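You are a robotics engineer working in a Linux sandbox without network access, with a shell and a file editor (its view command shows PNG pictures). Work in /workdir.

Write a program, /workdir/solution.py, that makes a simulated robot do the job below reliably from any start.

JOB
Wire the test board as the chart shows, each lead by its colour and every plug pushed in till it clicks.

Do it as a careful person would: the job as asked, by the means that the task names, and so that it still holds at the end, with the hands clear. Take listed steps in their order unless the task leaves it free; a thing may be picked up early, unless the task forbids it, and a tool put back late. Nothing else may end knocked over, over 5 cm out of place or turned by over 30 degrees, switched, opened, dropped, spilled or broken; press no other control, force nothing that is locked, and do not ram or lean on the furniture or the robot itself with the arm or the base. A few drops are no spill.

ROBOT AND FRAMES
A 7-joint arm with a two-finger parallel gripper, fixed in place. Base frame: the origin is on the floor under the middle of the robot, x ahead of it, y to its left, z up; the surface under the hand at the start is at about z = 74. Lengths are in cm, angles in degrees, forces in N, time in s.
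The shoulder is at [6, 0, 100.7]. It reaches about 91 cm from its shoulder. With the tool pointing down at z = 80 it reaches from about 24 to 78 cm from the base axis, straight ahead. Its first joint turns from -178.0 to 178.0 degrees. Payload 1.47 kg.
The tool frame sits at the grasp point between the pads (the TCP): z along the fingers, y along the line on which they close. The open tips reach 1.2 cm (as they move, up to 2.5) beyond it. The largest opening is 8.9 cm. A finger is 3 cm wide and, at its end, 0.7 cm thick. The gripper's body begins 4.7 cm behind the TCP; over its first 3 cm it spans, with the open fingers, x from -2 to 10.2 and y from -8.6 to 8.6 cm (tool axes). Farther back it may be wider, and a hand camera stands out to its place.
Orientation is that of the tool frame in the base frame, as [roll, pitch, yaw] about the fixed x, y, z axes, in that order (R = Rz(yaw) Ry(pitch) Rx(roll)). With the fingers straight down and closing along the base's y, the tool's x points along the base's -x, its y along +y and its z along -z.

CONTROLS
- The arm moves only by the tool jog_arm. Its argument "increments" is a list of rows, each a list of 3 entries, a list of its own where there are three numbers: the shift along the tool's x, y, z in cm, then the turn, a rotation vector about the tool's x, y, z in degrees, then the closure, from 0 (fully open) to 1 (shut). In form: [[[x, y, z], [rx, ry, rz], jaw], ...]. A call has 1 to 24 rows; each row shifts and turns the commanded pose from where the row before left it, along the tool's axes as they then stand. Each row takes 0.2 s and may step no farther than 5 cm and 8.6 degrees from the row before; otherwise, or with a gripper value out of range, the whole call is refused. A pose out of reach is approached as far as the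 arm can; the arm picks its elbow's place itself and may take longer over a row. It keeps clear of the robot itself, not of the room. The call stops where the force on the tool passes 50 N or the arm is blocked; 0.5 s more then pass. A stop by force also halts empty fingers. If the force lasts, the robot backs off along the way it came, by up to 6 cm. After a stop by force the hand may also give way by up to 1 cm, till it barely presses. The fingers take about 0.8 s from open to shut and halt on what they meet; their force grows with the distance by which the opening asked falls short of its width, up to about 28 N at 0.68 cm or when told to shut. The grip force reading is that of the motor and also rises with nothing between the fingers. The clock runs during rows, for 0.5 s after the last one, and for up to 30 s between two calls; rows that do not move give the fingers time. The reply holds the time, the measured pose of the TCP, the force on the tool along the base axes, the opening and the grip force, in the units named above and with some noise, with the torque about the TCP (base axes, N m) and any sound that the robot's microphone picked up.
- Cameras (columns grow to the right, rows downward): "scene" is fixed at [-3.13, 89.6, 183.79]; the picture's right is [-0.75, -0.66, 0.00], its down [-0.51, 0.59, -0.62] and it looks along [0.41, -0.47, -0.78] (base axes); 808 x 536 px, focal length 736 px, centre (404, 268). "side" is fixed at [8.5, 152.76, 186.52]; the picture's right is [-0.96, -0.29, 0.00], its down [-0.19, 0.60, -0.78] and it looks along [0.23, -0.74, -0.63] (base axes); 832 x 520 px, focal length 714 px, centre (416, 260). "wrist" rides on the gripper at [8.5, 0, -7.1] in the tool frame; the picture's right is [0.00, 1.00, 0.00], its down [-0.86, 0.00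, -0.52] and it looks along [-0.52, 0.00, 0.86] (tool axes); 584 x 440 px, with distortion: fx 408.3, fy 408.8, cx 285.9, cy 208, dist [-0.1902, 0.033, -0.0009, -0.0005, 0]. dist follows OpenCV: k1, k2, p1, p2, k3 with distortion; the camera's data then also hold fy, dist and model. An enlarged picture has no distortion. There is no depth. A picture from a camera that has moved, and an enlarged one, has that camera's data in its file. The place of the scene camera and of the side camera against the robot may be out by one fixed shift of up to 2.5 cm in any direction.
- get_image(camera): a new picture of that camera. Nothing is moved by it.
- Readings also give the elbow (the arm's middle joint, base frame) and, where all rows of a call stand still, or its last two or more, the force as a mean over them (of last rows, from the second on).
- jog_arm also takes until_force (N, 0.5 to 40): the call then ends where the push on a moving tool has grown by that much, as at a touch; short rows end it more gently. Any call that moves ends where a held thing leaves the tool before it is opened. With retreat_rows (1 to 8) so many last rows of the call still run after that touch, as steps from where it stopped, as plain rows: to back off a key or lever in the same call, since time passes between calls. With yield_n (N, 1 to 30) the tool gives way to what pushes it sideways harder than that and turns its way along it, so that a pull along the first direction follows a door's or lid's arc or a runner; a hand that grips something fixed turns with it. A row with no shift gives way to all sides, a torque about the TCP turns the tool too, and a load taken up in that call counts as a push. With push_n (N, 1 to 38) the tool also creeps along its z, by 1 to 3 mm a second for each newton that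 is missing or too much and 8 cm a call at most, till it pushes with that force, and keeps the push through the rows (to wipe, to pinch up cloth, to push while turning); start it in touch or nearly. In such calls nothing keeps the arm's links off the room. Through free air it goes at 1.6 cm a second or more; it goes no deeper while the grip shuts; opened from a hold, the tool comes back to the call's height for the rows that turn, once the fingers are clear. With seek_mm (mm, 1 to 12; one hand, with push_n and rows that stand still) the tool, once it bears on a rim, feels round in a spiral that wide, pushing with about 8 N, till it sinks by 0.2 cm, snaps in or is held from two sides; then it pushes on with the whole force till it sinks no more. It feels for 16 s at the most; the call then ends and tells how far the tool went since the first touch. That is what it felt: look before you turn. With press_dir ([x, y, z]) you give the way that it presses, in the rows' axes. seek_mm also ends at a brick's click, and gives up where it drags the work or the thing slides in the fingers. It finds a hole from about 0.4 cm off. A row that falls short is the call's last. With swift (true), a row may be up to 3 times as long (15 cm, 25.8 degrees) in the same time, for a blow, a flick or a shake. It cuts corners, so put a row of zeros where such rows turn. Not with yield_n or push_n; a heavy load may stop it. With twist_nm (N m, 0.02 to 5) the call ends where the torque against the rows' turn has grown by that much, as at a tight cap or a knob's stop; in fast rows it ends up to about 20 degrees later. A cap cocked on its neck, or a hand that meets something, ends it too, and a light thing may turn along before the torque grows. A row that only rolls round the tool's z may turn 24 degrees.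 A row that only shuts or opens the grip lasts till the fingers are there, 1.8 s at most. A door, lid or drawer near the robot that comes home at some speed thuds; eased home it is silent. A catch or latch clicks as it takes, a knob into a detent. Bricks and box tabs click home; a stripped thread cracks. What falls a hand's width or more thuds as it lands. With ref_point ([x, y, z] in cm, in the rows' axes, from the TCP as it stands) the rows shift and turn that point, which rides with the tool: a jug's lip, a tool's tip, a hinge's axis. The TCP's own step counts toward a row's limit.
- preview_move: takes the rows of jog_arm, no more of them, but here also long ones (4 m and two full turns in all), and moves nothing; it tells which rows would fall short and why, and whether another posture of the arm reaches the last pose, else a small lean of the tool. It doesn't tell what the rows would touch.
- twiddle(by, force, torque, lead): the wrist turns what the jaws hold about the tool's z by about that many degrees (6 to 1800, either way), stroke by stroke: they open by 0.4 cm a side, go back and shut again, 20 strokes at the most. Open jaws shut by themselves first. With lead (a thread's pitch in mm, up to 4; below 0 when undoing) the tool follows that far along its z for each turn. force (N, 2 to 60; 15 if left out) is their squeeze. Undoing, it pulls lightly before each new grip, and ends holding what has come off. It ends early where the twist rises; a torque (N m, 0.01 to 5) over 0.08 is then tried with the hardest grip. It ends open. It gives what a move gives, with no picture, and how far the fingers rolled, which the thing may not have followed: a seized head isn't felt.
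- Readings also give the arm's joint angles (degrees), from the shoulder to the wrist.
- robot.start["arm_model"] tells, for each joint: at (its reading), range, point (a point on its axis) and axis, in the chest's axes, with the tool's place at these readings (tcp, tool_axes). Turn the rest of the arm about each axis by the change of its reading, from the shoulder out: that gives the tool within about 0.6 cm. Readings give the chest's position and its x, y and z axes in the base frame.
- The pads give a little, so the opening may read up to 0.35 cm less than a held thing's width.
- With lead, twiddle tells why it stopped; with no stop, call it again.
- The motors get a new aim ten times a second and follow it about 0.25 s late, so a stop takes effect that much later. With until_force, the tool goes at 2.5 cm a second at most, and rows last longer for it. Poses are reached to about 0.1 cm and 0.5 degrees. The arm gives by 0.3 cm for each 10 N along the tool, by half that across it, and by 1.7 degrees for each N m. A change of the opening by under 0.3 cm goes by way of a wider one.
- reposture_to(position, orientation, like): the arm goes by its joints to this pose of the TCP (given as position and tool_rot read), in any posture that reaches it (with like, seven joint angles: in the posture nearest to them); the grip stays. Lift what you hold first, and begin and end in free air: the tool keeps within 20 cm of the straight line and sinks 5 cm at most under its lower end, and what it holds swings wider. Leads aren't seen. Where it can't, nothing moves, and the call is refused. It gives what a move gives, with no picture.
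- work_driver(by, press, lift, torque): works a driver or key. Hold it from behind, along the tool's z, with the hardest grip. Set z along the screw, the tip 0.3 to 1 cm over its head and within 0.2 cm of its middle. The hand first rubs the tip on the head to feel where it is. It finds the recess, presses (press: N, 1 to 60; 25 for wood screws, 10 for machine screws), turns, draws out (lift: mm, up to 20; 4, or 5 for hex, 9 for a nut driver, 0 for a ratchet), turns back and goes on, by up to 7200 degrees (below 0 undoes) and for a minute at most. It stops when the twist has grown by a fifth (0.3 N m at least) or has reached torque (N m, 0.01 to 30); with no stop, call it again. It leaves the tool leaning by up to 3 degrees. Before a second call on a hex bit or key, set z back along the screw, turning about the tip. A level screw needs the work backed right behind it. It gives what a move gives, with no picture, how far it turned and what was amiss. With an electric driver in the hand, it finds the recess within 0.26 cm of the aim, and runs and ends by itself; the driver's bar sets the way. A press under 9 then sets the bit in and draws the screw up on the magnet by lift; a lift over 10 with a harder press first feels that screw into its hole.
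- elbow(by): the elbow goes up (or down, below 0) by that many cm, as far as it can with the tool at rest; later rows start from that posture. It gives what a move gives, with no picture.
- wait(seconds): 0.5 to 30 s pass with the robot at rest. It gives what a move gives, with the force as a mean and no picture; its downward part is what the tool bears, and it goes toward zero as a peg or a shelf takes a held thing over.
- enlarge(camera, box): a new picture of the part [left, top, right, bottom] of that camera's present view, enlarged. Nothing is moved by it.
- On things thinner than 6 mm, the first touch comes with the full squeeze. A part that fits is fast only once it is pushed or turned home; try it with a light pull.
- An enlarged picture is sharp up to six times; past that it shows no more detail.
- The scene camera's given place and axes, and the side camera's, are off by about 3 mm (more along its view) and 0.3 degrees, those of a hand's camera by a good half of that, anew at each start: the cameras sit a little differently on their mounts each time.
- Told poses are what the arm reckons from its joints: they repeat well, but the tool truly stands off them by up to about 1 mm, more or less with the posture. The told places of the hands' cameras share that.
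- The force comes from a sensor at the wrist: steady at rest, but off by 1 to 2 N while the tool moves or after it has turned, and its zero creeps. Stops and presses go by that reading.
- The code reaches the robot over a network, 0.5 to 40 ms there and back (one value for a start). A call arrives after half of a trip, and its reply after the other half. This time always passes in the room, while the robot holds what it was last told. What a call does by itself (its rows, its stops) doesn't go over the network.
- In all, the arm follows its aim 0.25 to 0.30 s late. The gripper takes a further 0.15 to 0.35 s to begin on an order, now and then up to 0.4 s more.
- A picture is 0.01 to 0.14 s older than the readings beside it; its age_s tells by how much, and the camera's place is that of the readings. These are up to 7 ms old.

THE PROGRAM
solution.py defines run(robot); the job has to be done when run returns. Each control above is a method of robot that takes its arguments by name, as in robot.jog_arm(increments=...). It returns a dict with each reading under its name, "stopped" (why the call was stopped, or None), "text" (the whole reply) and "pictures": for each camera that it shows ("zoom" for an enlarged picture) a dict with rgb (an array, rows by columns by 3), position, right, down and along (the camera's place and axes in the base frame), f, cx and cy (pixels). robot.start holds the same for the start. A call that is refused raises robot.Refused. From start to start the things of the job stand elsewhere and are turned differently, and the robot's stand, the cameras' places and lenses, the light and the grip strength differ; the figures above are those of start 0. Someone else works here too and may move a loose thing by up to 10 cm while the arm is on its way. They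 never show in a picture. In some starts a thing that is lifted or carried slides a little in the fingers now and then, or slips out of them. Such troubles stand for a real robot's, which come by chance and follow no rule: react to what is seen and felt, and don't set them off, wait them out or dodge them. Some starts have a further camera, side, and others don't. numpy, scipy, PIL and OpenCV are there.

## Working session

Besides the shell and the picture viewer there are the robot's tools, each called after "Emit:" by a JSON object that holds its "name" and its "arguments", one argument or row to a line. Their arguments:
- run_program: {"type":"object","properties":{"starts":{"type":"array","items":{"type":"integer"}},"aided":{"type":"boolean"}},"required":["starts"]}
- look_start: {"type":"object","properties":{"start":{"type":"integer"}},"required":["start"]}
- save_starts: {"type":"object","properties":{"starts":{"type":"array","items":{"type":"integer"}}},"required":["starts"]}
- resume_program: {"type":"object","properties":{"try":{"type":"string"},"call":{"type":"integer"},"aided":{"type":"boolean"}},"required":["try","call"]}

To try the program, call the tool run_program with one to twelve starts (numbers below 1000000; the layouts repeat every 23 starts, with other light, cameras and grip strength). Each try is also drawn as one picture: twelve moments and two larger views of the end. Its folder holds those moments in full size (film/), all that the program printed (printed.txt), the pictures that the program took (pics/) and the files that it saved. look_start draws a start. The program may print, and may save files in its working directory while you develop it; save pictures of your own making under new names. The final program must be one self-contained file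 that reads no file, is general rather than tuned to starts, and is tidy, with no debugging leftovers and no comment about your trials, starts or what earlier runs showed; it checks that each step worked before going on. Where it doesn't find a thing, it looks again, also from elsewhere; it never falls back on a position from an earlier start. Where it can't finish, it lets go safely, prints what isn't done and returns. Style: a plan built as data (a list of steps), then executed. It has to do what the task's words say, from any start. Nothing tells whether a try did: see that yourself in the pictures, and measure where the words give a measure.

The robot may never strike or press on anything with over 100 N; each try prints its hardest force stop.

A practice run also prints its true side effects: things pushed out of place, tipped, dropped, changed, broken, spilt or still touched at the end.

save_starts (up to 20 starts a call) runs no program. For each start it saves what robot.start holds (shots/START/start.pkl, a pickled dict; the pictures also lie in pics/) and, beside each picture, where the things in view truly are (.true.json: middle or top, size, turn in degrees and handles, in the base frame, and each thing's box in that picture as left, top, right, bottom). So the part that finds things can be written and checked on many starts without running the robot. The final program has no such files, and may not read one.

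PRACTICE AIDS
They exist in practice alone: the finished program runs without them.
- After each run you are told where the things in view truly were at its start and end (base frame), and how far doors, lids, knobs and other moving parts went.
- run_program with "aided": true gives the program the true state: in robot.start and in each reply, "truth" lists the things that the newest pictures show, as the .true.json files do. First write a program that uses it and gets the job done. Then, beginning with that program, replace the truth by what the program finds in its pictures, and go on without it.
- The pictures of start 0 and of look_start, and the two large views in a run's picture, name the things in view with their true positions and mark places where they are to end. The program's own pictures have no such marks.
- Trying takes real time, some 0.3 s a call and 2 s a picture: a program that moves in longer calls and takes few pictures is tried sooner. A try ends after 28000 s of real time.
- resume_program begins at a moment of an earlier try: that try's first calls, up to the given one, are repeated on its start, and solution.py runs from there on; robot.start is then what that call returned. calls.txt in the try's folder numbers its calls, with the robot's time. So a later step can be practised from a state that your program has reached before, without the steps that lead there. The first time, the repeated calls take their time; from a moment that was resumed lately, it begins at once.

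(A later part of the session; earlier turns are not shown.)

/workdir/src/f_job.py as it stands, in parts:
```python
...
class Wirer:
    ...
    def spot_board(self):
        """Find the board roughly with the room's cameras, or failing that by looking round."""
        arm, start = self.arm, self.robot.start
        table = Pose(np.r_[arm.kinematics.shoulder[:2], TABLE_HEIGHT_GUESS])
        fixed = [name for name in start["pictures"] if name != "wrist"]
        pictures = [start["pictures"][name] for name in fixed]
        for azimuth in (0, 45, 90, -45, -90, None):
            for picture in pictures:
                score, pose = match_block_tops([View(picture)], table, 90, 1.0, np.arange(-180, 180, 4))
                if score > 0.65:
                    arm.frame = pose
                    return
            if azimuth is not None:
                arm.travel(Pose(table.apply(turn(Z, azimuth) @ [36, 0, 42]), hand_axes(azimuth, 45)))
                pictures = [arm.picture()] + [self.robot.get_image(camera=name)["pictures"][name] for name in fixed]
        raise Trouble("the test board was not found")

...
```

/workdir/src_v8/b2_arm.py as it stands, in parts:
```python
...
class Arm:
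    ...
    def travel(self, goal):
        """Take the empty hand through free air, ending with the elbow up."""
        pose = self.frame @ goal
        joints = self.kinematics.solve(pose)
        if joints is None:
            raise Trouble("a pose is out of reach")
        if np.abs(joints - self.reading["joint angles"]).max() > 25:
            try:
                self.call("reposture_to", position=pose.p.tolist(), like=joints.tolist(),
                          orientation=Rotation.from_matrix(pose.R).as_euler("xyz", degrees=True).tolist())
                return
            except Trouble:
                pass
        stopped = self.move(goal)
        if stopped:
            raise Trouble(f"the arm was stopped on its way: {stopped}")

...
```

```bash
cd /workdir; cat runs/030_start460/calls.txt | awk '{printf "%s:%s:%s  ", $1,$2,$4; for(i=5;i<=NF;i++) printf "%s ", $i} END{print ""}' | sed 's/reposture_to/rep/g; s/get_image/img/g; s/jog_arm/j/g' | fold -w 200; echo; cat runs/030_start464/calls.txt | awk '{printf "%s:%s:%s  ", $1,$2,$4; for(i=5;i<=NF;i++) printf "%s ", $i} END{print ""}' | sed 's/reposture_to/rep/g; s/get_image/img/g; s/jog_arm/j/g' | fold -w 200
```

```text
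1:1.9:j  2:6.5:rep  3:6.6:img  4:8.7:rep  5:8.7:img  6:10.2:rep  7:10.2:img  8:11.6:rep  9:11.6:img  10:17.9:rep  11:17.9:img  12:20.9:j  13:25.9:rep  14:25.9:img  15:29.5:rep  16:29.5:img  17:31.5:re
p  18:31.5:img  19:33.2:rep  20:33.2:img  21:34.6:rep  22:34.6:img  23:52.4:rep  24:53.9:j  25:55.1:j  26:55.1:enlarge  27:56.2:j  28:58.6:j  29:59.8:j  30:62.9:j  31:68.3:j  32:71.9:j  33:73.7:j  34:
77.3:j  35:87.2:j  36:88.4:j  37:90.5:j  38:91.7:j  39:93.0:j  40:94.9:rep  41:94.9:img  42:96.4:rep  43:96.4:img  44:98.0:rep  45:98.0:img  46:100.0:rep  47:100.0:img  48:103.4:rep  49:103.5:img  50:
117.3:rep  51:118.9:j  52:120.0:j  53:120.1:enlarge  54:121.2:j  55:123.7:j  56:124.4:j  57:125.8:j  58:128.9:j  59:134.3:j  60:137.9:j  61:139.5:j  62:143.0:j  63:153.0:j  64:154.7:j  65:156.8:j  66:
158.2:j  67:159.5:j  68:163.1:rep  69:163.1:img  70:166.5:rep  71:166.6:img  72:168.7:rep  73:168.7:img  74:170.2:rep  75:170.3:img  76:171.6:rep  77:171.7:img  78:182.4:rep  79:184.0:j  80:185.2:j  8
1:185.2:enlarge  82:186.4:j  83:188.6:j  84:189.9:j  85:193.1:j  86:198.7:j  87:204.2:j  88:205.8:j  89:209.0:j  90:212.1:j  91:213.3:j  92:215.5:j  93:216.8:j  94:218.1:j  95:221.2:rep  96:221.2:img 
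 97:224.7:rep  98:224.7:img  99:226.7:rep  100:226.7:img  101:228.3:rep  102:228.3:img  103:229.8:rep  104:229.8:img  105:241.3:rep  106:242.9:j  107:244.0:j  108:244.1:enlarge  109:245.2:j  110:247.4
:j  111:249.5:j  112:250.9:j  113:252.4:j  114:253.8:j  115:254.9:j  116:257.1:j  117:262.5:j  118:263.4:j  119:264.8:j  120:269.0:rep  121:269.0:img  122:270.4:rep  123:270.4:img  124:272.0:rep  125:
272.0:img  126:274.0:rep  127:274.0:img  128:277.4:rep  129:277.5:img  130:289.6:rep  131:292.0:j  132:293.1:j  133:293.1:enlarge  134:294.5:j  135:296.9:j  136:297.7:j  137:299.1:j  138:302.3:j  139:
307.7:j  140:309.0:j  141:310.8:j  142:314.6:j  143:323.1:j  144:324.2:j  145:326.5:j  146:327.7:j  147:329.1:j  148:332.4:rep  149:332.5:img  150:335.9:rep  151:335.9:img  152:338.0:rep  153:338.1:im
g  154:339.6:rep  155:339.6:img  156:341.0:rep  157:341.1:img  158:353.6:rep  159:355.2:j  160:356.4:j  161:356.4:enlarge  162:357.5:j  163:359.7:j  164:360.9:j  165:364.4:j  166:366.9:j  167:372.2:j 
 168:375.3:j  169:380.7:j  170:386.1:j  171:387.4:j  172:392.8:j  173:398.2:j  174:403.6:j  175:407.3:j  176:412.7:j  177:418.1:j  178:423.4:j  179:429.2:j  180:431.3:j  181:436.3:j  182:437.9:j  183:
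441.3:j  184:444.9:j  185:446.9:j  186:448.9:j  187:450.8:j  188:453.2:j  189:455.2:rep  190:455.2:img  191:456.6:rep  192:456.6:img  193:458.2:rep  194:458.2:img  195:460.3:rep  196:460.3:img  197:46
3.8:rep  198:463.8:img  199:474.8:rep  200:476.4:j  201:477.5:j  202:477.5:enlarge  203:478.7:j  204:481.2:j  205:482.0:j  206:483.4:j  207:486.6:j  208:491.9:j  209:497.3:j  210:498.9:j  211:502.3:j 
 212:505.8:j  213:507.5:j  214:509.7:j  215:511.0:j  216:512.4:j  217:514.0:rep  218:514.0:img  219:515.4:rep  220:515.4:img  221:516.9:rep  222:517.0:img  223:518.9:rep  224:518.9:img  225:522.4:rep 
 226:522.4:img  227:533.9:rep  228:535.5:j  229:536.6:j  230:536.7:enlarge  231:537.8:j  232:540.0:j  233:541.3:j  234:544.5:j  235:546.7:j  236:552.1:j  237:555.0:j  238:560.4:j  239:565.8:j  240:567
.1:j  241:572.6:j  242:577.9:j  243:582.1:j  244:587.5:j  245:592.8:j  246:598.2:j  247:603.6:j  248:606.6:j  249:610.7:j  250:612.7:j  251:615.9:j  252:620.2:j  253:621.4:j  254:623.6:j  255:624.7:j 
 256:626.1:j  257:628.0:rep  258:628.0:img  259:629.4:rep  260:629.4:img  261:631.1:rep  262:631.2:img  263:633.1:rep  264:633.1:img  265:636.6:rep  266:636.6:img  267:647.3:rep  268:648.9:j  269:650.
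0:j  270:650.1:enlarge  271:651.2:j  272:654.0:j  273:654.7:j  274:656.1:j  275:659.3:j  276:664.6:j  277:667.6:j  278:669.5:j  279:673.1:j  280:682.3:j  281:683.5:j  282:685.7:j  283:686.8:j  284:688
.2:j  285:689.8:rep  286:689.9:img  287:691.2:rep  288:691.2:img  289:692.8:rep  290:692.8:img  291:694.9:rep  292:695.0:img  293:698.4:rep  294:698.5:img  295:708.0:rep  296:709.5:j  297:710.7:j  298
:710.7:enlarge  299:712.5:j  300:714.9:j  301:715.9:j  302:716.6:j  303:717.8:j  304:719.8:j  305:725.1:j  306:726.1:j  307:727.5:j  308:732.6:rep  309:732.6:img  310:736.1:rep  311:736.1:img  312:738
.2:rep  313:738.2:img  314:739.9:rep  315:740.0:img  316:741.3:rep  317:741.4:img  318:749.0:rep  319:750.8:j  320:751.9:j  321:752.0:enlarge  322:753.9:j  323:756.3:j  324:757.0:j  325:759.6:j  326:7
60.8:j  327:765.4:j  328:767.8:j  329:773.3:j  330:776.9:j  331:782.3:j  332:787.8:j  333:793.2:j  334:798.5:j  335:803.9:j  336:809.3:j  337:814.6:j  338:816.8:j  339:822.2:j  340:825.9:j  341:831.3:
j  342:836.7:j  343:838.9:j  344:841.8:j  345:843.6:j  346:846.8:j  347:850.0:j  348:851.6:j  349:853.6:j  350:854.8:j  351:856.1:j  352:860.1:rep  353:860.2:img  354:863.6:rep  355:863.6:img  356:865
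.6:rep  357:865.6:img  358:867.2:rep  359:867.2:img  360:869.4:rep  361:869.4:img  362:876.2:rep  363:877.9:j  364:879.9:j  365:879.9:enlarge  366:881.1:j  367:883.2:j  368:884.6:j  369:887.8:j  370:8
93.2:j  371:898.5:j  372:900.3:j  373:904.0:j  374:916.0:j  375:917.1:j  376:919.1:j  377:920.4:j  378:921.8:j  379:925.0:rep  380:925.0:img  381:928.4:rep  382:928.5:img  383:930.5:rep  384:930.6:img
  385:932.1:rep  386:932.2:img  387:933.5:rep  388:933.6:img  

1:1.7:j  2:6.2:rep  3:6.3:img  4:8.7:rep  5:8.7:img  6:10.1:j  7:10.1:img  8:11.8:rep  9:11.8:img  10:19.3:rep  11:19.3:img  12:22.3:j  13:24.1:rep  14:24.1:img  15:25.8:rep  16:25.8:img  17:27.4:rep 
 18:27.4:img  19:29.6:rep  20:29.6:img  21:33.1:rep  22:33.1:img  23:50.6:rep  24:52.2:j  25:53.3:j  26:53.3:enlarge  27:54.5:j  28:56.7:j  29:57.9:j  30:61.1:j  31:66.8:j  32:70.3:j  33:72.1:j  34:75
.2:j  35:78.6:j  36:79.8:j  37:81.8:j  38:83.1:j  39:84.3:j  40:87.8:rep  41:87.8:img  42:91.1:rep  43:91.1:img  44:93.2:rep  45:93.2:img  46:95.0:rep  47:95.0:img  48:96.5:rep  49:96.5:img  50:108.6:
rep  51:110.2:j  52:111.4:j  53:111.4:enlarge  54:112.5:j  55:114.9:j  56:116.0:j  57:119.2:j  58:124.6:j  59:128.8:j  60:130.5:j  61:133.8:j  62:144.9:j  63:146.1:j  64:148.1:j  65:149.4:j  66:150.5:
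j  67:152.5:rep  68:152.5:img  69:154.0:rep  70:154.0:img  71:155.7:rep  72:155.7:img  73:157.8:rep  74:157.8:img  75:161.1:rep  76:161.1:img  77:176.1:rep  78:177.7:j  79:178.8:j  80:178.8:enlarge  8
1:180.0:j  82:182.2:j  83:183.5:j  84:186.7:j  85:188.9:j  86:194.3:j  87:197.2:j  88:202.6:j  89:208.0:j  90:213.0:j  91:218.4:j  92:223.7:j  93:229.1:j  94:234.5:j  95:236.7:j  96:239.1:j  97:240.8:
j  98:244.3:j  99:252.0:j  100:253.1:j  101:255.1:j  102:257.1:j  103:259.2:j  104:261.1:rep  105:261.1:img  106:262.6:rep  107:262.6:img  108:264.2:rep  109:264.2:img  110:266.3:rep  111:266.3:img  1
12:269.7:rep  113:269.7:img  114:281.8:rep  115:283.2:j  116:284.4:j  117:284.4:enlarge  118:286.1:j  119:288.5:j  120:290.5:j  121:291.7:j  122:294.8:j  123:300.4:j  124:304.9:j  125:306.7:j  126:309
.9:j  127:313.4:j  128:314.6:j  129:316.6:j  130:317.9:j  131:319.2:j  132:321.0:rep  133:321.0:img  134:322.5:rep  135:322.6:img  136:324.2:rep  137:324.2:img  138:326.3:rep  139:326.3:img  140:329.6
:rep  141:329.6:img  142:345.1:rep  143:346.6:j  144:347.8:j  145:348.9:j  146:351.0:j  147:353.8:j  148:355.6:j  149:360.9:j  150:362.1:j  151:362.9:j  152:368.1:rep  153:368.1:img  154:371.5:rep  15
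5:371.5:img  156:373.7:rep  157:373.7:img  158:375.3:rep  159:375.3:img  160:376.9:rep  161:376.9:img  162:391.0:rep  163:392.6:j  164:393.8:j  165:393.8:enlarge  166:394.9:j  167:397.1:j  168:398.6:j
  169:401.8:j  170:404.0:j  171:409.4:j  172:410.9:j  173:416.3:j  174:421.6:j  175:423.0:j  176:428.4:j  177:433.8:j  178:439.1:j  179:442.9:j  180:448.3:j  181:453.7:j  182:455.9:j  183:459.0:j  184
:460.8:j  185:464.3:j  186:472.5:j  187:474.2:j  188:476.2:j  189:477.5:j  190:478.9:j  191:481.6:rep  192:481.6:img  193:483.1:rep  194:483.1:img  195:485.6:rep  196:485.6:img  197:487.6:rep  198:487
.6:img  199:491.0:rep  200:491.0:img  201:503.6:rep  202:505.1:j  203:506.3:j  204:506.3:enlarge  205:507.5:j  206:509.6:j  207:511.0:j  208:514.2:j  209:519.0:j  210:520.8:j  211:523.4:j  212:526.9:j
  213:528.0:j  214:530.2:j  215:531.4:j  216:532.6:j  217:534.2:rep  218:534.2:img  219:535.8:rep  220:535.8:img  221:537.4:rep  222:537.4:img  223:539.5:rep  224:539.5:img  225:542.9:rep  226:542.9:i
mg  227:555.9:rep  228:557.5:j  229:558.7:j  230:558.7:enlarge  231:559.8:j  232:562.1:j  233:563.5:j  234:566.7:j  235:568.9:j  236:574.2:j  237:575.6:j  238:581.0:j  239:586.4:j  240:591.8:j  241:59
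7.1:j  242:602.5:j  243:606.3:j  244:611.7:j  245:617.0:j  246:619.2:j  247:622.2:j  248:624.0:j  249:627.5:j  250:630.9:j  251:632.6:j  252:634.6:j  253:635.8:j  254:636.9:j  255:640.5:rep  256:640.5
:img  257:644.0:rep  258:644.0:img  259:646.1:rep  260:646.1:img  261:647.8:rep  262:647.8:img  263:650.1:rep  264:650.1:img  265:657.4:rep  266:659.8:j  267:661.0:j  268:661.0:enlarge  269:662.2:j  2
70:664.5:j  271:665.9:j  272:669.1:j  273:673.7:j  274:675.5:j  275:678.7:j  276:682.6:j  277:683.7:j  278:685.7:j  279:686.9:j  280:688.2:j  281:691.3:rep  282:691.3:img  283:694.6:rep  284:694.6:img
  285:696.7:rep  286:696.7:img  287:698.3:rep  288:698.4:img  289:699.9:rep  290:699.9:img  291:708.7:rep  292:710.3:j  293:711.5:j  294:711.5:enlarge  295:712.6:j  296:715.1:j  297:715.9:j  298:717.5
:j  299:718.3:j  300:719.0:j  301:720.0:j  302:721.1:j  303:723.1:j  304:728.6:j  305:730.0:j  306:735.3:rep  307:735.3:img  308:738.6:rep  309:738.6:img  310:740.8:rep  311:740.8:img  312:742.4:rep  
313:742.4:img  314:743.9:rep  315:743.9:img  316:753.5:rep  317:755.9:j  318:757.0:j  319:757.0:enlarge  320:758.2:j  321:760.4:j  322:761.5:j  323:766.1:j  324:768.3:j  325:773.7:j  326:779.0:j  327:
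784.5:j  328:789.8:j  329:795.2:j  330:800.6:j  331:804.4:j  332:809.7:j  333:815.1:j  334:817.3:j  335:820.4:j  336:822.2:j  337:825.4:j  338:837.0:j  339:838.2:j  340:840.2:j  341:841.3:j  342:842.7
:j  343:846.0:rep  344:846.0:img  345:849.4:rep  346:849.4:img  347:851.5:rep  348:851.5:img  349:853.1:rep  350:853.1:img  351:854.6:rep  352:854.7:img  353:860.1:rep  354:861.7:j  355:862.9:j  356:8
62.9:enlarge  357:864.0:j  358:866.4:j  359:867.7:j  360:870.9:j  361:876.3:j  362:880.9:j  363:882.7:j  364:886.2:j  365:896.4:j  366:897.5:j  367:899.7:j  368:900.9:j  369:902.3:j  370:905.5:rep  37
1:905.5:img  372:908.9:rep  373:908.9:img  374:911.0:rep  375:911.0:img  376:912.6:rep  377:912.6:img  378:914.9:rep  379:914.9:img  
```

```bash
cd /workdir; cat src/e_grasp.py; ls runs/030_start460/pics | tail -70 | tr '\n' ' '
cat > solution.py <<'E'
def run(robot):
    print(robot.start["text"])
    print(robot.get_image(camera="wrist")["text"][:50])
    robot.get_image(camera="scene")
E
```

```text
# ---------------------------------------------------------------- choosing grasps

@functools.lru_cache(maxsize=None)
def hand_points(opening):
    """Points along the edges of the hand's parts, in the tool frame."""
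    points = []
    for corners in hand_parts(opening):
        for i, j in {tuple(sorted(edge)) for face in ConvexHull(corners).simplices
                     for edge in itertools.combinations(face, 2)}:
            gap = 0.7 if corners[:, 2].max() > -7 else 2.0
            points.append(np.linspace(corners[i], corners[j], int(np.linalg.norm(corners[i] - corners[j]) / gap) + 2))
    points = np.concatenate(points)
    return points[np.unique(np.round(points / 0.3), axis=0, return_index=True)[1]]


def board_distance(points):
    """How far each point is from the board and the chart; exact where they are near."""
    distance = -points[..., 0] + BASE_PLATE[0][0]
    near = distance < 1.5
    close = points[near]
    distance[near] = np.min([box_distance(close, box) for box in BOARD_BOXES]
                            + [box_distance(CHART.local(close), CHART_SHEET)], axis=0)
    return distance


def clearance(tool, opening):
    return board_distance(tool.apply(hand_points(round(opening, 1)))).min()


def obstacles(scene, colour, around, spare, reach=8.0):
    """Points near a place, with their weights and whether a sliding finger would push them aside.

    The lead's own parts within `spare` of the place are left out."""
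    groups = [(scene.clutter, 2.0, np.inf, None)] + [(plug.points(), 2.0, -np.inf, plug.colour) for plug in scene.loose]
    stiff_cable = grid(np.arange(-4.8, -2.5, 0.3), [0], [0]).reshape(-1, 3)
    groups += [(np.r_[plug.points(), plug.pose.apply(stiff_cable)], 3.0, np.inf, plug.colour) for plug in scene.seated]
    for name, cable in scene.cables.items():
        leg = (cable[:, 0] > -9.0) & (cable[:, 2] > 2.2)
        groups += [(cable[leg], 2.0, np.inf, name), (cable[~leg], 1.0, 0.65, name)]
    points, weights, yields = [], [], []
    for group, weight, yields_above, name in groups:
        distance = np.linalg.norm((group - around)[:, :2], axis=1)
        points.append(group[(distance < reach) & (distance > (spare if name == colour else -1))])
        weights.append(np.full(len(points[-1]), weight))
        yields.append(points[-1][:, 2] > yields_above)
    return np.concatenate(points), np.concatenate(weights), np.concatenate(yields)


def crowding(places, axes, openings, points, weights, shutting=True):
    """For each hand pose, how badly the fingers would land on these points or shut on them."""
    x, y, z = np.moveaxis((np.float32(points)[None] - np.float32(places)[:, None]) @ np.float32(axes), -1, 0)
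    x, y = np.abs(x), np.abs(y) - np.float32(openings)[:, None] / 2
    plate = np.minimum(FINGER_HALF_WIDTH - x, FINGER_TIP - z)
    caught = np.minimum(plate, -y)
    touched = np.max([np.minimum(plate, np.minimum(y, FINGER_THICKNESS - y)),
                      np.minimum(np.minimum(0.9 - x, 1.55 - z), np.minimum(y, 1.3 - y)),
                      np.minimum(np.minimum(0.7 - x, -0.2 - 0.8 * y - z), np.minimum(y, 5.1 - y))], axis=0)
    return (3.0 * shutting * (weights * ramp(caught, -0.3, 0.1)).max(axis=1, initial=0)
            + 2.0 * (weights * ramp(touched, -0.4, 0.1)).max(axis=1, initial=0))


def ways_in(scene, plug, places, axes, openings, costs):
    """For each grasp, the best way in and how crowded it is: straight down, or down nearby and along the plug."""
    centre, cable = plug.pose.p, scene.cables[plug.colour]
    points, weights, yields = obstacles(scene, plug.colour, centre, 4.0)
    crowded, slides = crowding(places, axes, openings, points, weights), np.zeros_like(places)
    if (costs + crowded).min() > 1.2:
        pushed = crowding(places, axes, openings, points, weights * np.where(yields, 0.25, 1.0))
        chosen = np.argsort(costs + pushed)[:200]
        points, weights, yields = obstacles(scene, plug.colour, centre, 8.0, 10.0)
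        own = cable[np.abs(np.linalg.norm(cable - centre, axis=1) - 5.3) < 2.7]
        for length in (2.5, -2.5, 4.0, -4.0, 5.5, -5.5):
            slide = length * unit(plug.pose.R[:, 0] * [1, 1, 0])
            entry = places[chosen] - slide, axes[chosen], openings[chosen]
            midway = places[chosen] - slide / 2, axes[chosen], openings[chosen]
            total = (0.7 + 0.1 * abs(length) + pushed[chosen] + crowding(*entry, points, weights)
                     + crowding(*midway, points, weights * (weights > 1) * ~yields)
                     + crowding(*entry, own, 0.7, shutting=False))
            better = total < crowded[chosen]
            crowded[chosen[better]], slides[chosen[better]] = total[better], slide
    return slides, crowded


def repeats(places, axes, failures):
    """For each hand pose, a cost for being much like those that have failed."""
    return sum(2.5 * (np.linalg.norm(places - pose.p, axis=1) < 0.8) * (np.sum(axes * pose.R, axis=(1, 2)) > 2.95)
               for pose in failures)


def place_hands(target, options):
    """Hand poses astride a target, for rows of (heading, lean, roll, opening, tip height, ahead, aside).

    The tip height is that of the fingers' lowest corner over the table; ahead is how far their
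    front corners lie beyond the target's middle."""
    heading, lean, roll, opening, height, ahead, aside = options.T
    axes = Rotation.from_euler("ZXY", np.c_[heading, roll, -lean], degrees=True).as_matrix() * [1, -1, -1]
    forward = np.c_[np.cos(np.radians(heading)), np.sin(np.radians(heading)), 0 * heading]
    sag = np.abs(axes[:, 2, 0]) * FINGER_HALF_WIDTH + np.abs(axes[:, 2, 1]) * (opening / 2 + FINGER_THICKNESS)
    rules = np.stack([np.tile(Z, (len(options), 1)), forward, axes[:, :, 1]], axis=1)
    wanted = np.c_[height + sag - target[2], ahead - FINGER_HALF_WIDTH * np.sum(axes[:, :, 0] * forward, axis=1), aside]
    tips = target + np.linalg.solve(rules, wanted[..., None])[..., 0]
    return tips - FINGER_TIP * axes[:, :, 2], axes


def bite(places, axes, sides):
    """For each hand pose, the share of the two given sets of points that the worse pad covers."""
    x, _, z = np.moveaxis((sides.reshape(-1, 3)[None] - places[:, None]) @ axes, -1, 0)
    covered = ramp(np.abs(x), 1.6, 1.3) * ramp(z, FINGER_TIP, FINGER_TIP - 0.25)
    return covered.reshape(len(places), 2, -1).mean(axis=2).min(axis=1)


@dataclass
class Move:
    """A way to handle a plug: with no opening the shut fingers rake it out from the board."""
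    cost: float
    plug: Plug
    tool: Pose
    opening: float = 0.0
    slide: np.ndarray = field(default_factory=lambda: np.zeros(3))  # the fingers' last stretch, along the table
    socket: str = None  # None if the hold only serves to shift the plug
    landing: Pose = None  # where to dangle the lead, if it has to be laid anew first


def best_feasible(arm, costs, move_at):
    """The cheapest of these moves that is in reach and keeps off the board, or None."""
    best, solved = None, 0
    for index in np.argsort(costs):
        if costs[index] >= (best.cost if best else 30) or solved > 40:
            break
        move = move_at(index)
        room = clearance(move.tool, move.opening)
        move.cost += 3 * max(0.0, 0.55 - room)
        if room > 0.12 and (best is None or move.cost < best.cost):
            entry = move.tool.shifted(-move.slide)
            way = [withdrawn(move.tool)] + ([entry, withdrawn(entry)] if move.slide.any() else [])
            if all(clearance(pose, move.opening) > 0.12 for pose in way):
                solved += 1
                if all(map(arm.reaches, [move.tool] + way)) and overhead(arm, move):
                    best = move
    return best


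def withdrawn(tool, distance=3.5):
    return tool.shifted(-distance * tool.R[:, 2])


def overhead(arm, move):
    """The pose high over a move from which the hand comes down to it, or None."""
    near = withdrawn(move.tool)
    poses = (Pose(np.r_[near.p[:2], max(height, near.p[2])], near.R) for height in (SAFE_HEIGHT, 15.0))
    return next((pose for pose in poses if arm.reaches(pose) and clearance(pose, move.opening) > 0.5), None)


def home_pose(arm, socket, held):
    """A tool pose in reach that has the held plug home in a socket, rolled about its pin if need be; or None."""
    for roll in (0, 14, -14, 28, -28):
        tool = seat(socket) @ Pose(R=turn(X, roll)) @ held.inverse()
        if clearance(tool, RELEASE_OPENING) < 0.05:
            return None
        if arm.reaches(tool, least_bend=38) and arm.reaches(tool.shifted(3 * Z - 4 * X)):
            return tool
    return None


def drooped(held, degrees):
    """A held plug's pose if it pointed lower by this much, with its pin's tip where it was."""
    tip = Pose((BODY[0] + PIN_LENGTH) * X)
    return held @ tip @ Pose(R=turn(Y, degrees)) @ tip.inverse()


def squared(held):
    """A held plug's pose as the flat pads leave it: midway between them and parallel to them."""
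    x = unit(held.R[:, 0] * [1, 0, 1])
    return Pose(held.p * [1, 0, 1], np.c_[x, -Y, np.cross(x, -Y)])


def against_board(plug):
    """Whether a loose plug lies so near the sockets that seated plugs would shut it in."""
    return plug.pose.p[0] > -6.2 and abs(plug.pose.p[1]) < 28.5


def lies_under(scene, plug):
    """Whether another lead lies across this plug."""
    points, _, _ = obstacles(scene, plug.colour, plug.pose.p, 9.0)
    x, y, z = plug.pose.local(points).T
    return np.sum((np.abs(x) < 2.3) & (np.abs(y) < 0.6) & (z > 0.4) & (z < 3.0)) >= 3


def plug_grasp(arm, scene, plug, socket, shift_cost, failures):
    """The best grasp of a plug: one that can seat it in this socket, or for a further cost one that can shift it."""
    pose = plug.pose
    pitch, tilt = pose.pitch, np.degrees(np.arcsin(pose.R[2, 1]))
    heights = [0.05, 0.5, 0.75] if pose.p[2] < 1.5 else [max(0.05, pose.p[2] - drop) for drop in (1.3, 0.7, 0.2)]
    turned = {0: (28, 20, 12, 3), 180: (3, 15)}
    options = np.array([(pose.heading + flip, lean + (-pitch if flip else pitch), roll, opening, height, ahead, aside)
                        for flip, leans in turned.items() for lean in leans
                        for roll in (0, -7, 7, -13, 13, -19, 19)
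                        for opening, aside in ((2.8, 0), (2.1, 0), (2.1, -0.15), (2.1, 0.15))
                        for height in heights for ahead in (1.1, 0.5, -0.3, 2.2, 3.1)
                        if lean < 15 or abs(roll) < 15])
    places, axes = place_hands(pose.p, options)
    sides = np.array([grid(np.linspace(-1.3, 1.3, 7), [y], np.linspace(-0.5, 0.55, 6)) for y in (-0.7, 0.7)])
    hold = bite(places, axes, pose.apply(sides.reshape(2, -1, 3)))
    options, places, axes, hold = (values[hold > 0.05] for values in (options, places, axes, hold))
    heading, lean, roll, opening, height, ahead, aside = options.T
    flipped = heading != pose.heading
    skew = np.abs(roll - np.where(flipped, -tilt, tilt))
    seats = ~flipped & (ahead < 1.2) & (hold > 0.2) & (skew < 10) & (lean - pitch > 8)
    stances = np.c_[lean, height, ahead]
    for stance in np.unique(stances[seats], axis=0):
        alike = np.flatnonzero(seats & (stances == stance).all(axis=1))
        straightest = alike[np.argmin(skew[alike])]
        held = squared(Pose(places[straightest], axes[straightest]).inverse() @ pose)
        seats[alike] = home_pose(arm, socket, held) is not None
    costs = (shift_cost * ~seats + 6 * np.maximum(0.33 - hold, 0) + 0.04 * skew + 0.015 * np.abs(lean - 22)
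             + 0.5 * (2.8 - opening) + 1.5 * np.abs(aside) + 0.2 * np.abs(ahead - 1.1)
             + repeats(places, axes, failures))
    slides, crowded = ways_in(scene, plug, places, axes, opening, costs)
    costs += crowded + 1.0 * lies_under(scene, plug)
    return best_feasible(arm, costs, lambda i: Move(costs[i], plug, Pose(places[i], axes[i]), opening[i], slides[i],
                                                    socket if seats[i] else None))


def rake_stroke(arm, scene, plug, failures):
    """The best place for the shut fingers between the board and a plug's lead, or None."""
    centre, cable = plug.pose.p, scene.cables[plug.colour]
    own = np.r_[plug.points(), cable[np.linalg.norm(cable - centre, axis=1) < 10]]
    others = np.concatenate([other.points() for other in scene.plugs if other is not plug] + [scene.clutter])
    spots = grid(np.arange(-7.0, -1.0, 0.2), centre[1] + np.arange(-8, 8.1, 0.8), [0.0]).reshape(-1, 3)

    def swept(points, half_width):
        offsets = points[None] - spots[:, None]
        return (np.abs(offsets[..., 1]) < half_width) & (offsets[..., 0] < 0) & (points[:, 0] > RAKE_END - 1.5)

    caught = swept(own, 1.0) & (own[:, 2] < 2.0)
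    lever = np.where(caught, np.linalg.norm(own - centre, axis=1), np.inf).min(axis=1)
    gap = spots[:, 0] - np.where(caught, own[:, 0], -np.inf).max(axis=1)
    spot_costs = 2.5 + 0.2 * lever + 0.5 * np.abs(gap - 1.0) + 1.0 * swept(others, 2.0).any(axis=1)
    places, axes, costs = [], [], []
    for side, roll in itertools.product((1, -1), (15, 25, 35, 43)):
        hand = hand_axes(90 * side, 0, -roll * side)
        corner = hand @ [0, -side * FINGER_THICKNESS, FINGER_TIP]
        places.append(spots[spot_costs < 8] + RAKE_HEIGHT * Z - corner)
        axes.append(np.tile(hand, (len(places[-1]), 1, 1)))
        costs.append(spot_costs[spot_costs < 8] + 0.015 * roll)
    places, axes, costs = map(np.concatenate, (places, axes, costs))
    points, weights, _ = obstacles(scene, None, centre, 0.0, 11.0)
    costs += crowding(places, axes, np.zeros(len(costs)), points, weights) + repeats(places, axes, failures)
    return best_feasible(arm, costs, lambda i: Move(costs[i], plug, Pose(places[i], axes[i])))


def bother(scene, colour, lying):
    """How much the other leads would be in the way of a plug that is laid down so."""
    points, weights, _ = obstacles(scene, colour, lying.p, 9.0)
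    x, y, z = lying.local(points).T
    gap = np.maximum(np.abs(x + 0.3) - 2.4, np.abs(y) - 0.7)
    return (weights * (ramp(gap, 0.7, 0.1) + ramp(gap, 2.2, 1.2) * np.where(z > -0.1, 1.0, 0.3))).max(initial=0)


def bowing(one_end, other_end):
    """A cost for how near to the table's edge a cable would bow out between these two ends."""
    chord = min(np.linalg.norm((one_end - other_end)[:2]), CABLE_LENGTH)
    reach = np.sqrt(3 / 8 * chord * (CABLE_LENGTH - chord)) - (one_end[0] + other_end[0]) / 2
    return 0.4 * max(0.0, reach - SAFE_STRIP)


def resting_place(arm, scene, colour, held, far_end, fast, rng):
    """A tool pose that lays the held plug on a free spot with its cable well stretched, or None.

    far_end is where the cable's other end was last known to be; unless that is fast, it may be dragged along."""
    here = (arm.pose @ held).p
    side = np.copysign(1, here[1] - far_end[1])
    slack = CABLE_LENGTH - np.linalg.norm((far_end - here)[:2])
    far_end = far_end + min(slack, 0) * unit(far_end - here) * (not fast)
    found = []
    for spot in grid(np.arange(-18, -7.4, 0.75), np.arange(-34, 36.1, 1.0), [BODY[2]]).reshape(-1, 3):
        way = np.linalg.norm((spot - here)[:2])
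        if fast:
            facing = np.sign(spot[1] - far_end[1])
            fits = abs(spot[1] - far_end[1]) > STRETCH - 4 and np.linalg.norm(spot - far_end) < CABLE_LENGTH - 3
        else:
            facing, fits = side, -4 < side * (spot[1] - here[1]) - max(here[0] - spot[0], 0) < 9 + max(slack, 0)
        for heading in (90, 65, 40) if fits else ():
            lying = Pose(spot, turn(Z, facing * heading))
            found.append((bother(scene, colour, lying) + bowing(outlet(lying), far_end) + 0.06 * way
                          + 0.015 * abs(heading - 80) + 0.5 * max(0.0, spot[0] + 8.5) + 0.4 * rng.random(), lying))
    for _, lying in sorted(found, key=lambda item: item[0])[:80]:
        tool, regrasp = lying @ held.inverse(), Pose(lying.p + 3 * Z, hand_axes(lying.heading, 12))
        if clearance(tool, RELEASE_OPENING) > 0.5 and arm.reaches(tool) and arm.reaches(regrasp):
            return tool
    return None


def aloft(x, y, side):
    """Poses for the plug by which a lead dangles: first pointing to one side, then such as are easier to reach."""
    return [Pose(np.array([x, y, DANGLE_HEIGHT]), turn(Z, side * heading) @ turn(Y, -pitch))
            for heading, pitch in ((88, 0), (60, 15), (35, 25), (10, 30))]


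def landing_place(arm, scene, plug, sockets, rng):
    """Where to hold one end of a dangling lead so that the other comes down on a free spot.

    Returns the socket for the held end and the held plug's pose, which points the way to go; or None."""
    found = []
    for (socket, side), stretch, x in itertools.product(zip(sockets, (1, -1)), (27, 30, 33), (-8, -10.5, -13, -15.5)):
        y = SOCKETS[socket] - side * stretch
        for top in aloft(x, y, side) if abs(y) < 34 else ():
            tail = Pose(np.array([x - 7.0 * top.R[0, 0], y, BODY[2]]), turn(Z, -90 * side))
            cost = (bother(scene, plug.colour, tail) + bowing(outlet(tail), outlet(seat(socket)))
                    + 0.1 * abs(tail.p[0] + 11) + 0.5 * max(0.0, -SAFE_STRIP - tail.p[0])
                    + top.R[0, 0] + 0.01 * abs(y - plug.pose.p[1]) + 0.5 * rng.random())
            found.append((cost, socket, top))
    usual_hold = Pose(np.array([-1.2, 0.0, 2.7]), hand_axes(0, 16))
    return next(((socket, top) for _, socket, top in sorted(found, key=lambda item: item[0])
                 if arm.reaches(top @ usual_hold)), None)
255_wrist.json 255_wrist.png 257_wrist.json 257_wrist.png 259_wrist.json 259_wrist.png 261_wrist.json 261_wrist.png 263_wrist.json 263_wrist.png 268_zoom.json 268_zoom.png 298_wrist.json 298_wrist.png 300_wrist.json 300_wrist.png 303_wrist.json 303_wrist.png 305_wrist.json 305_wrist.png 307_wrist.json 307_wrist.png 311_zoom.json 311_zoom.png 328_wrist.json 328_wrist.png 330_wrist.json 330_wrist.png 332_wrist.json 332_wrist.png 334_wrist.json 334_wrist.png 336_wrist.json 336_wrist.png 341_zoom.json 341_zoom.png 352_wrist.json 352_wrist.png 354_wrist.json 354_wrist.png 356_wrist.json 356_wrist.png 358_wrist.json 358_wrist.png 360_wrist.json 360_wrist.png 365_zoom.json 365_zoom.png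 399_wrist.json 399_wrist.png 401_wrist.json 401_wrist.png 403_wrist.json 403_wrist.png 405_wrist.json 405_wrist.png 407_wrist.json 407_wrist.png 411_zoom.json 411_zoom.png 427_wrist.json 427_wrist.png 430_wrist.json 430_wrist.png 432_wrist.json 432_wrist.png 434_wrist.json 434_wrist.png 436_wrist.json 436_wrist.png 
```

Emit:
{"name": "resume_program", "arguments": {
  "try": "030_start460",
  "call": 302,
  "aided": true
}}

```text
start 460: the program ran to its end; ended at 717 s after 2 calls; force stops 1, the hardest at 50 N; side effects: none; picture: runs/031_start460/film.png
truly, at the start (base frame, cm): yellow lead middle [42.3, 19.7, 74.3]; yellow plug middle [40.7, 40.1, 74.7], turned -91.0 degrees; yellow plug middle [43.9, -0.7, 74.7], turned -74.0 degrees; white lead middle [43.5, 42.6, 74.3]; white plug middle [41.7, 63.0, 74.7], turned -79.0 degrees; white plug middle [45.3, 22.2, 74.7], turned -94.0 degrees; red lead middle [47.6, 24.6, 74.3]; red plug middle [42.0, 44.0, 74.7], turned -81.0 degrees; red plug middle [49.2, 4.3, 74.7], turned -116.0 degrees; green lead middle [49.3, 31.9, 74.3]; green plug middle [47.4, 52.3, 74.7], turned -33.0 degrees; green plug middle [51.3, 11.5, 74.7], turned -112.0 degrees; blue lead middle [56.4, 29.0, 74.3]; blue plug middle [55.7, 49.5, 74.7], turned -104.0 degrees; blue plug middle [57.2, 8.6, 74.7], turned -79.0 degrees; test board middle [65.6, 32.0, 81.5], turned -90.0 degrees
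truly, at the end (base frame, cm): yellow lead middle [51.0, 32.0, 76.1]; yellow plug middle [60.2, 44.0, 78.0], turned -76.0 degrees; yellow plug middle [60.2, 20.4, 78.0], turned 101.0 degrees; white lead middle [50.7, 19.5, 76.0]; white plug middle [60.2, 30.5, 78.0], turned 39.0 degrees; white plug middle [60.2, 8.4, 78.0], turned 140.0 degrees; red lead middle [50.3, 45.4, 76.6]; red plug middle [60.2, 35.0, 78.0], turned 90.0 degrees; red plug middle [60.2, 55.6, 78.0], turned 90.0 degrees; green lead middle [49.7, 32.0, 74.3]; green plug middle [47.4, 52.4, 74.7], turned 99.0 degrees; green plug middle [51.2, 11.6, 74.7], turned 172.0 degrees; blue lead middle [49.6, 44.5, 76.0]; blue plug middle [60.2, 49.6, 78.0], turned -82.0 degrees; blue plug middle [60.2, 39.5, 78.0], turned 95.0 degrees; test board middle [65.7, 32.0, 81.5], turned -90.0 degrees
time: 716.6
position: [51.01, 15.2, 76.89]
tool_rot: [180.0, -20.2, -84.3]
contact_force: [-0.1, -1.5, 2.6]
ft_torque: [-0.03, -0.04, -0.02]
opening: 2.79
grasp_force: 0.1
joint angles: [26.5, 24.4, -1.1, 120.2, -26.4, 45.5, 130.1]
elbow: [21.19, 7.41, 125.21]
joints allow a turn about the tool's z of: [100.0, -330.0]
chest position: [-0.01, -0.0, 100.7]
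chest axes: [[1.0, 0.0, 0.0], [0.0, 1.0, 0.0], [0.0, 0.0, 1.0]]
stops so far: 1, the hardest at 50 N
taken
```

Emit:
{"name": "resume_program", "arguments": {
  "try": "030_start460",
  "call": 114,
  "aided": true
}}

```text
start 460: the program ran to its end; ended at 254 s after 2 calls; force stops 1, the hardest at 50 N; side effects: tb red lead is still touched; tb green lead is still touched; picture: runs/032_start460/film.png
truly, at the start (base frame, cm): yellow lead middle [42.3, 19.7, 74.3]; yellow plug middle [40.7, 40.1, 74.7], turned -91.0 degrees; yellow plug middle [43.9, -0.7, 74.7], turned -74.0 degrees; white lead middle [43.5, 42.6, 74.3]; white plug middle [41.7, 63.0, 74.7], turned -79.0 degrees; white plug middle [45.3, 22.2, 74.7], turned -94.0 degrees; red lead middle [47.6, 24.6, 74.3]; red plug middle [42.0, 44.0, 74.7], turned -81.0 degrees; red plug middle [49.2, 4.3, 74.7], turned -116.0 degrees; green lead middle [49.3, 31.9, 74.3]; green plug middle [47.4, 52.3, 74.7], turned -33.0 degrees; green plug middle [51.3, 11.5, 74.7], turned -112.0 degrees; blue lead middle [56.4, 29.0, 74.3]; blue plug middle [55.7, 49.5, 74.7], turned -104.0 degrees; blue plug middle [57.2, 8.6, 74.7], turned -79.0 degrees; test board middle [65.6, 32.0, 81.5], turned -90.0 degrees
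truly, at the end (base frame, cm): yellow lead middle [51.2, 32.3, 75.9]; yellow plug middle [60.2, 44.0, 78.0], turned -84.0 degrees; yellow plug middle [60.2, 20.4, 78.0], turned 92.0 degrees; white lead middle [49.0, 21.8, 75.2]; white plug middle [45.2, 41.4, 74.7], turned 19.0 degrees; white plug middle [60.2, 8.4, 78.0], turned 140.0 degrees; red lead middle [48.6, 24.2, 74.8]; red plug middle [46.6, 44.5, 75.0], turned -163.0 degrees; red plug middle [50.8, 3.9, 74.7], turned 6.0 degrees; green lead middle [49.3, 31.9, 74.3]; green plug middle [47.4, 52.3, 74.7], turned 55.0 degrees; green plug middle [51.3, 11.5, 74.7], turned 110.0 degrees; blue lead middle [56.4, 29.0, 74.3]; blue plug middle [55.7, 49.5, 74.7], turned -104.0 degrees; blue plug middle [57.2, 8.6, 74.7], turned -79.0 degrees; test board middle [65.7, 32.0, 81.5], turned -90.0 degrees
time: 253.8
position: [47.7, 40.27, 77.34]
tool_rot: [179.4, -28.4, 98.3]
contact_force: [-0.2, -0.8, 1.1]
ft_torque: [0.03, 0.01, 0.0]
opening: 0.31
grasp_force: 28.3
joint angles: [32.6, 31.3, 7.4, 113.6, 47.3, 28.0, -100.7]
elbow: [22.19, 11.21, 123.01]
joints allow a turn about the tool's z of: [290.0, -150.0]
chest position: [-0.01, -0.0, 100.7]
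chest axes: [[1.0, 0.0, 0.0], [0.0, 1.0, 0.0], [0.0, 0.0, 1.0]]
stops so far: 1, the hardest at 50 N
stopped in row 4: the force on the tool changed by as much as was asked; the commanded pose now lies on the row's line, as far along as the tool got
taken
```

Emit:
{"name": "resume_program", "arguments": {
  "try": "030_start464",
  "call": 300,
  "aided": true
}}

```text
start 464: the program ran to its end; ended at 719 s after 2 calls; force stops 1, the hardest at 50 N; side effects: tb yellow lead is still touched; picture: runs/033_start464/film.png
truly, at the start (base frame, cm): yellow lead middle [44.0, 34.7, 74.3]; yellow plug middle [43.8, 55.2, 74.7], turned -95.0 degrees; yellow plug middle [44.2, 14.2, 74.7], turned -78.0 degrees; white lead middle [49.5, 27.5, 74.3]; white plug middle [48.9, 48.0, 74.7], turned -86.0 degrees; white plug middle [50.1, 7.1, 74.7], turned -94.0 degrees; red lead middle [55.3, 19.3, 74.3]; red plug middle [52.8, 39.7, 74.7], turned -82.0 degrees; red plug middle [57.8, -1.0, 74.7], turned -90.0 degrees; green lead middle [60.2, 39.7, 74.4]; green plug middle [62.8, 59.9, 74.7], turned -59.0 degrees; green plug middle [61.1, 19.4, 74.7], turned -81.0 degrees; blue lead middle [60.8, 30.5, 74.3]; blue plug middle [62.3, 50.9, 74.7], turned -131.0 degrees; blue plug middle [59.5, 10.1, 74.7], turned -92.0 degrees; test board middle [69.6, 26.2, 81.5], turned -89.0 degrees
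truly, at the end (base frame, cm): yellow lead middle [55.9, 26.0, 75.7]; yellow plug middle [63.8, 38.0, 77.9], turned 36.0 degrees; yellow plug middle [64.4, 14.3, 77.9], turned 132.0 degrees; white lead middle [55.1, 13.2, 75.9]; white plug middle [64.7, 2.4, 78.0], turned 161.0 degrees; white plug middle [64.2, 24.5, 78.0], turned 97.0 degrees; red lead middle [54.1, 39.5, 76.4]; red plug middle [64.1, 29.0, 78.0], turned 91.0 degrees; red plug middle [63.6, 49.6, 78.0], turned 94.0 degrees; green lead middle [58.2, 35.4, 74.3]; green plug middle [61.5, 55.5, 74.7], turned -61.0 degrees; green plug middle [59.3, 15.2, 74.7], turned -121.0 degrees; blue lead middle [53.3, 37.9, 76.0]; blue plug middle [64.0, 33.5, 78.0], turned -45.0 degrees; blue plug middle [63.8, 43.6, 78.0], turned 99.0 degrees; test board middle [69.7, 26.2, 81.5], turned -89.0 degrees
time: 719.0
position: [57.89, 16.14, 77.99]
tool_rot: [-172.9, -12.2, -88.6]
contact_force: [2.6, 0.1, 0.5]
ft_torque: [0.01, 0.0, 0.06]
opening: 0.32
grasp_force: 27.9
joint angles: [24.6, 28.1, -3.8, 113.5, -20.1, 37.6, 125.1]
elbow: [22.9, 7.39, 124.09]
joints allow a turn about the tool's z of: [100.0, -320.0]
chest position: [-0.01, 0.01, 100.7]
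chest axes: [[1.0, 0.0, 0.0], [0.0, 1.0, 0.0], [0.0, 0.0, 1.0]]
stops so far: 1, the hardest at 50 N
taken
```

Emit:
{"name": "resume_program", "arguments": {
  "try": "030_start460",
  "call": 110
}}

```text
start 460: the program ran to its end; ended at 247 s after 2 calls; force stops 0; side effects: none; picture: runs/034_start460/film.png
truly, at the start (base frame, cm): yellow lead middle [42.3, 19.7, 74.3]; yellow plug middle [40.7, 40.1, 74.7], turned -91.0 degrees; yellow plug middle [43.9, -0.7, 74.7], turned -74.0 degrees; white lead middle [43.5, 42.6, 74.3]; white plug middle [41.7, 63.0, 74.7], turned -79.0 degrees; white plug middle [45.3, 22.2, 74.7], turned -94.0 degrees; red lead middle [47.6, 24.6, 74.3]; red plug middle [42.0, 44.0, 74.7], turned -81.0 degrees; red plug middle [49.2, 4.3, 74.7], turned -116.0 degrees; green lead middle [49.3, 31.9, 74.3]; green plug middle [47.4, 52.3, 74.7], turned -33.0 degrees; green plug middle [51.3, 11.5, 74.7], turned -112.0 degrees; blue lead middle [56.4, 29.0, 74.3]; blue plug middle [55.7, 49.5, 74.7], turned -104.0 degrees; blue plug middle [57.2, 8.6, 74.7], turned -79.0 degrees; test board middle [65.6, 32.0, 81.5], turned -90.0 degrees
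truly, at the end (base frame, cm): yellow lead middle [51.0, 32.2, 76.2]; yellow plug middle [60.2, 44.0, 78.0], turned -85.0 degrees; yellow plug middle [60.2, 20.4, 78.0], turned 91.0 degrees; white lead middle [48.6, 22.0, 75.3]; white plug middle [43.9, 41.5, 74.7], turned 44.0 degrees; white plug middle [60.2, 8.4, 78.0], turned 142.0 degrees; red lead middle [46.9, 24.5, 74.4]; red plug middle [41.6, 44.2, 74.7], turned -88.0 degrees; red plug middle [49.2, 4.3, 74.7], turned -39.0 degrees; green lead middle [49.3, 31.9, 74.3]; green plug middle [47.4, 52.3, 74.7], turned -33.0 degrees; green plug middle [51.3, 11.5, 74.7], turned -112.0 degrees; blue lead middle [56.4, 29.0, 74.3]; blue plug middle [55.7, 49.5, 74.7], turned -104.0 degrees; blue plug middle [57.2, 8.6, 74.7], turned -79.0 degrees; test board middle [65.7, 32.0, 81.5], turned -90.0 degrees
time: 247.4
position: [43.95, 40.2, 76.95]
tool_rot: [179.9, -27.9, 98.4]
contact_force: [0.2, 0.3, 1.0]
ft_torque: [0.0, 0.0, 0.01]
opening: 2.79
grasp_force: 0.5
joint angles: [34.6, 28.0, 8.5, 119.7, 50.5, 24.9, -101.8]
elbow: [20.69, 11.11, 124.11]
joints allow a turn about the tool's z of: [290.0, -150.0]
chest position: [-0.01, -0.0, 100.7]
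chest axes: [[1.0, 0.0, 0.0], [0.0, 1.0, 0.0], [0.0, 0.0, 1.0]]
taken
```

Emit:
{"name": "resume_program", "arguments": {
  "try": "030_start460",
  "call": 111
}}

```text
start 460: the program ran to its end; ended at 250 s after 2 calls; force stops 1, the hardest at 50 N; side effects: tb white lead a is still touched; tb red lead a is still touched; tb red lead is still touched; picture: runs/035_start460/film.png
truly, at the start (base frame, cm): yellow lead middle [42.3, 19.7, 74.3]; yellow plug middle [40.7, 40.1, 74.7], turned -91.0 degrees; yellow plug middle [43.9, -0.7, 74.7], turned -74.0 degrees; white lead middle [43.5, 42.6, 74.3]; white plug middle [41.7, 63.0, 74.7], turned -79.0 degrees; white plug middle [45.3, 22.2, 74.7], turned -94.0 degrees; red lead middle [47.6, 24.6, 74.3]; red plug middle [42.0, 44.0, 74.7], turned -81.0 degrees; red plug middle [49.2, 4.3, 74.7], turned -116.0 degrees; green lead middle [49.3, 31.9, 74.3]; green plug middle [47.4, 52.3, 74.7], turned -33.0 degrees; green plug middle [51.3, 11.5, 74.7], turned -112.0 degrees; blue lead middle [56.4, 29.0, 74.3]; blue plug middle [55.7, 49.5, 74.7], turned -104.0 degrees; blue plug middle [57.2, 8.6, 74.7], turned -79.0 degrees; test board middle [65.6, 32.0, 81.5], turned -90.0 degrees
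truly, at the end (base frame, cm): yellow lead middle [51.1, 32.2, 76.1]; yellow plug middle [60.2, 44.0, 78.0], turned -85.0 degrees; yellow plug middle [60.2, 20.4, 78.0], turned 91.0 degrees; white lead middle [49.1, 22.8, 75.6]; white plug middle [43.9, 42.4, 74.9], turned 8.0 degrees; white plug middle [60.2, 8.4, 78.0], turned 141.0 degrees; red lead middle [47.6, 24.5, 75.0]; red plug middle [42.5, 44.1, 76.5], turned -154.0 degrees; red plug middle [50.7, 4.3, 74.7], turned 3.0 degrees; green lead middle [49.3, 31.9, 74.3]; green plug middle [47.4, 52.3, 74.7], turned -33.0 degrees; green plug middle [51.3, 11.5, 74.7], turned -112.0 degrees; blue lead middle [56.4, 29.0, 74.3]; blue plug middle [55.7, 49.5, 74.7], turned -104.0 degrees; blue plug middle [57.2, 8.6, 74.7], turned -79.0 degrees; test board middle [65.7, 32.0, 81.5], turned -90.0 degrees
time: 249.5
position: [44.34, 40.23, 78.06]
tool_rot: [179.5, -28.2, 98.2]
contact_force: [1.8, 0.5, 6.0]
mean force: [-0.22, -0.43, 2.27]
ft_torque: [0.05, -0.01, 0.03]
opening: 0.37
grasp_force: 26.4
joint angles: [34.5, 26.7, 8.2, 119.7, 49.9, 25.6, -100.9]
elbow: [20.3, 10.71, 124.51]
joints allow a turn about the tool's z of: [280.0, -150.0]
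chest position: [-0.02, -0.01, 100.7]
chest axes: [[1.0, 0.0, 0.0001], [0.0, 1.0, 0.0001], [-0.0001, -0.0001, 1.0]]
stops so far: 1, the hardest at 50 N
stopped in row 1: the force on the tool passed its limit at 50 N (the readings are from after the stop); the commanded pose is now the measured one
taken
```

Emit:
{"name": "resume_program", "arguments": {
  "try": "030_start464",
  "call": 297
}}

```text
start 464: the program ran to its end; ended at 716 s after 2 calls; force stops 0; side effects: tb yellow lead is still touched; picture: runs/036_start464/film.png
truly, at the start (base frame, cm): yellow lead middle [44.0, 34.7, 74.3]; yellow plug middle [43.8, 55.2, 74.7], turned -95.0 degrees; yellow plug middle [44.2, 14.2, 74.7], turned -78.0 degrees; white lead middle [49.5, 27.5, 74.3]; white plug middle [48.9, 48.0, 74.7], turned -86.0 degrees; white plug middle [50.1, 7.1, 74.7], turned -94.0 degrees; red lead middle [55.3, 19.3, 74.3]; red plug middle [52.8, 39.7, 74.7], turned -82.0 degrees; red plug middle [57.8, -1.0, 74.7], turned -90.0 degrees; green lead middle [60.2, 39.7, 74.4]; green plug middle [62.8, 59.9, 74.7], turned -59.0 degrees; green plug middle [61.1, 19.4, 74.7], turned -81.0 degrees; blue lead middle [60.8, 30.5, 74.3]; blue plug middle [62.3, 50.9, 74.7], turned -131.0 degrees; blue plug middle [59.5, 10.1, 74.7], turned -92.0 degrees; test board middle [69.6, 26.2, 81.5], turned -89.0 degrees
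truly, at the end (base frame, cm): yellow lead middle [55.3, 25.7, 75.5]; yellow plug middle [63.8, 38.0, 77.9], turned 36.0 degrees; yellow plug middle [64.4, 14.4, 77.9], turned 156.0 degrees; white lead middle [55.1, 13.2, 75.9]; white plug middle [64.7, 2.4, 78.0], turned 163.0 degrees; white plug middle [64.2, 24.5, 78.0], turned 96.0 degrees; red lead middle [54.1, 39.5, 76.4]; red plug middle [64.1, 29.0, 78.0], turned 91.0 degrees; red plug middle [63.6, 49.6, 78.0], turned 94.0 degrees; green lead middle [58.3, 35.6, 74.3]; green plug middle [61.5, 55.6, 74.7], turned -56.0 degrees; green plug middle [58.9, 15.2, 74.7], turned -154.0 degrees; blue lead middle [53.3, 37.9, 76.0]; blue plug middle [64.0, 33.5, 78.0], turned -46.0 degrees; blue plug middle [63.8, 43.6, 78.0], turned 99.0 degrees; test board middle [69.7, 26.2, 81.5], turned -89.0 degrees
time: 715.9
position: [58.08, 16.1, 77.47]
tool_rot: [-173.0, -12.2, -88.7]
contact_force: [0.1, 0.1, 0.3]
ft_torque: [0.01, -0.02, 0.02]
opening: 2.79
grasp_force: 0.0
joint angles: [24.4, 29.0, -3.7, 113.0, -20.1, 37.3, 125.1]
elbow: [23.3, 7.49, 123.79]
joints allow a turn about the tool's z of: [100.0, -320.0]
chest position: [-0.01, 0.01, 100.7]
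chest axes: [[1.0, 0.0, 0.0], [0.0, 1.0, 0.0], [0.0, 0.0, 1.0]]
taken
```

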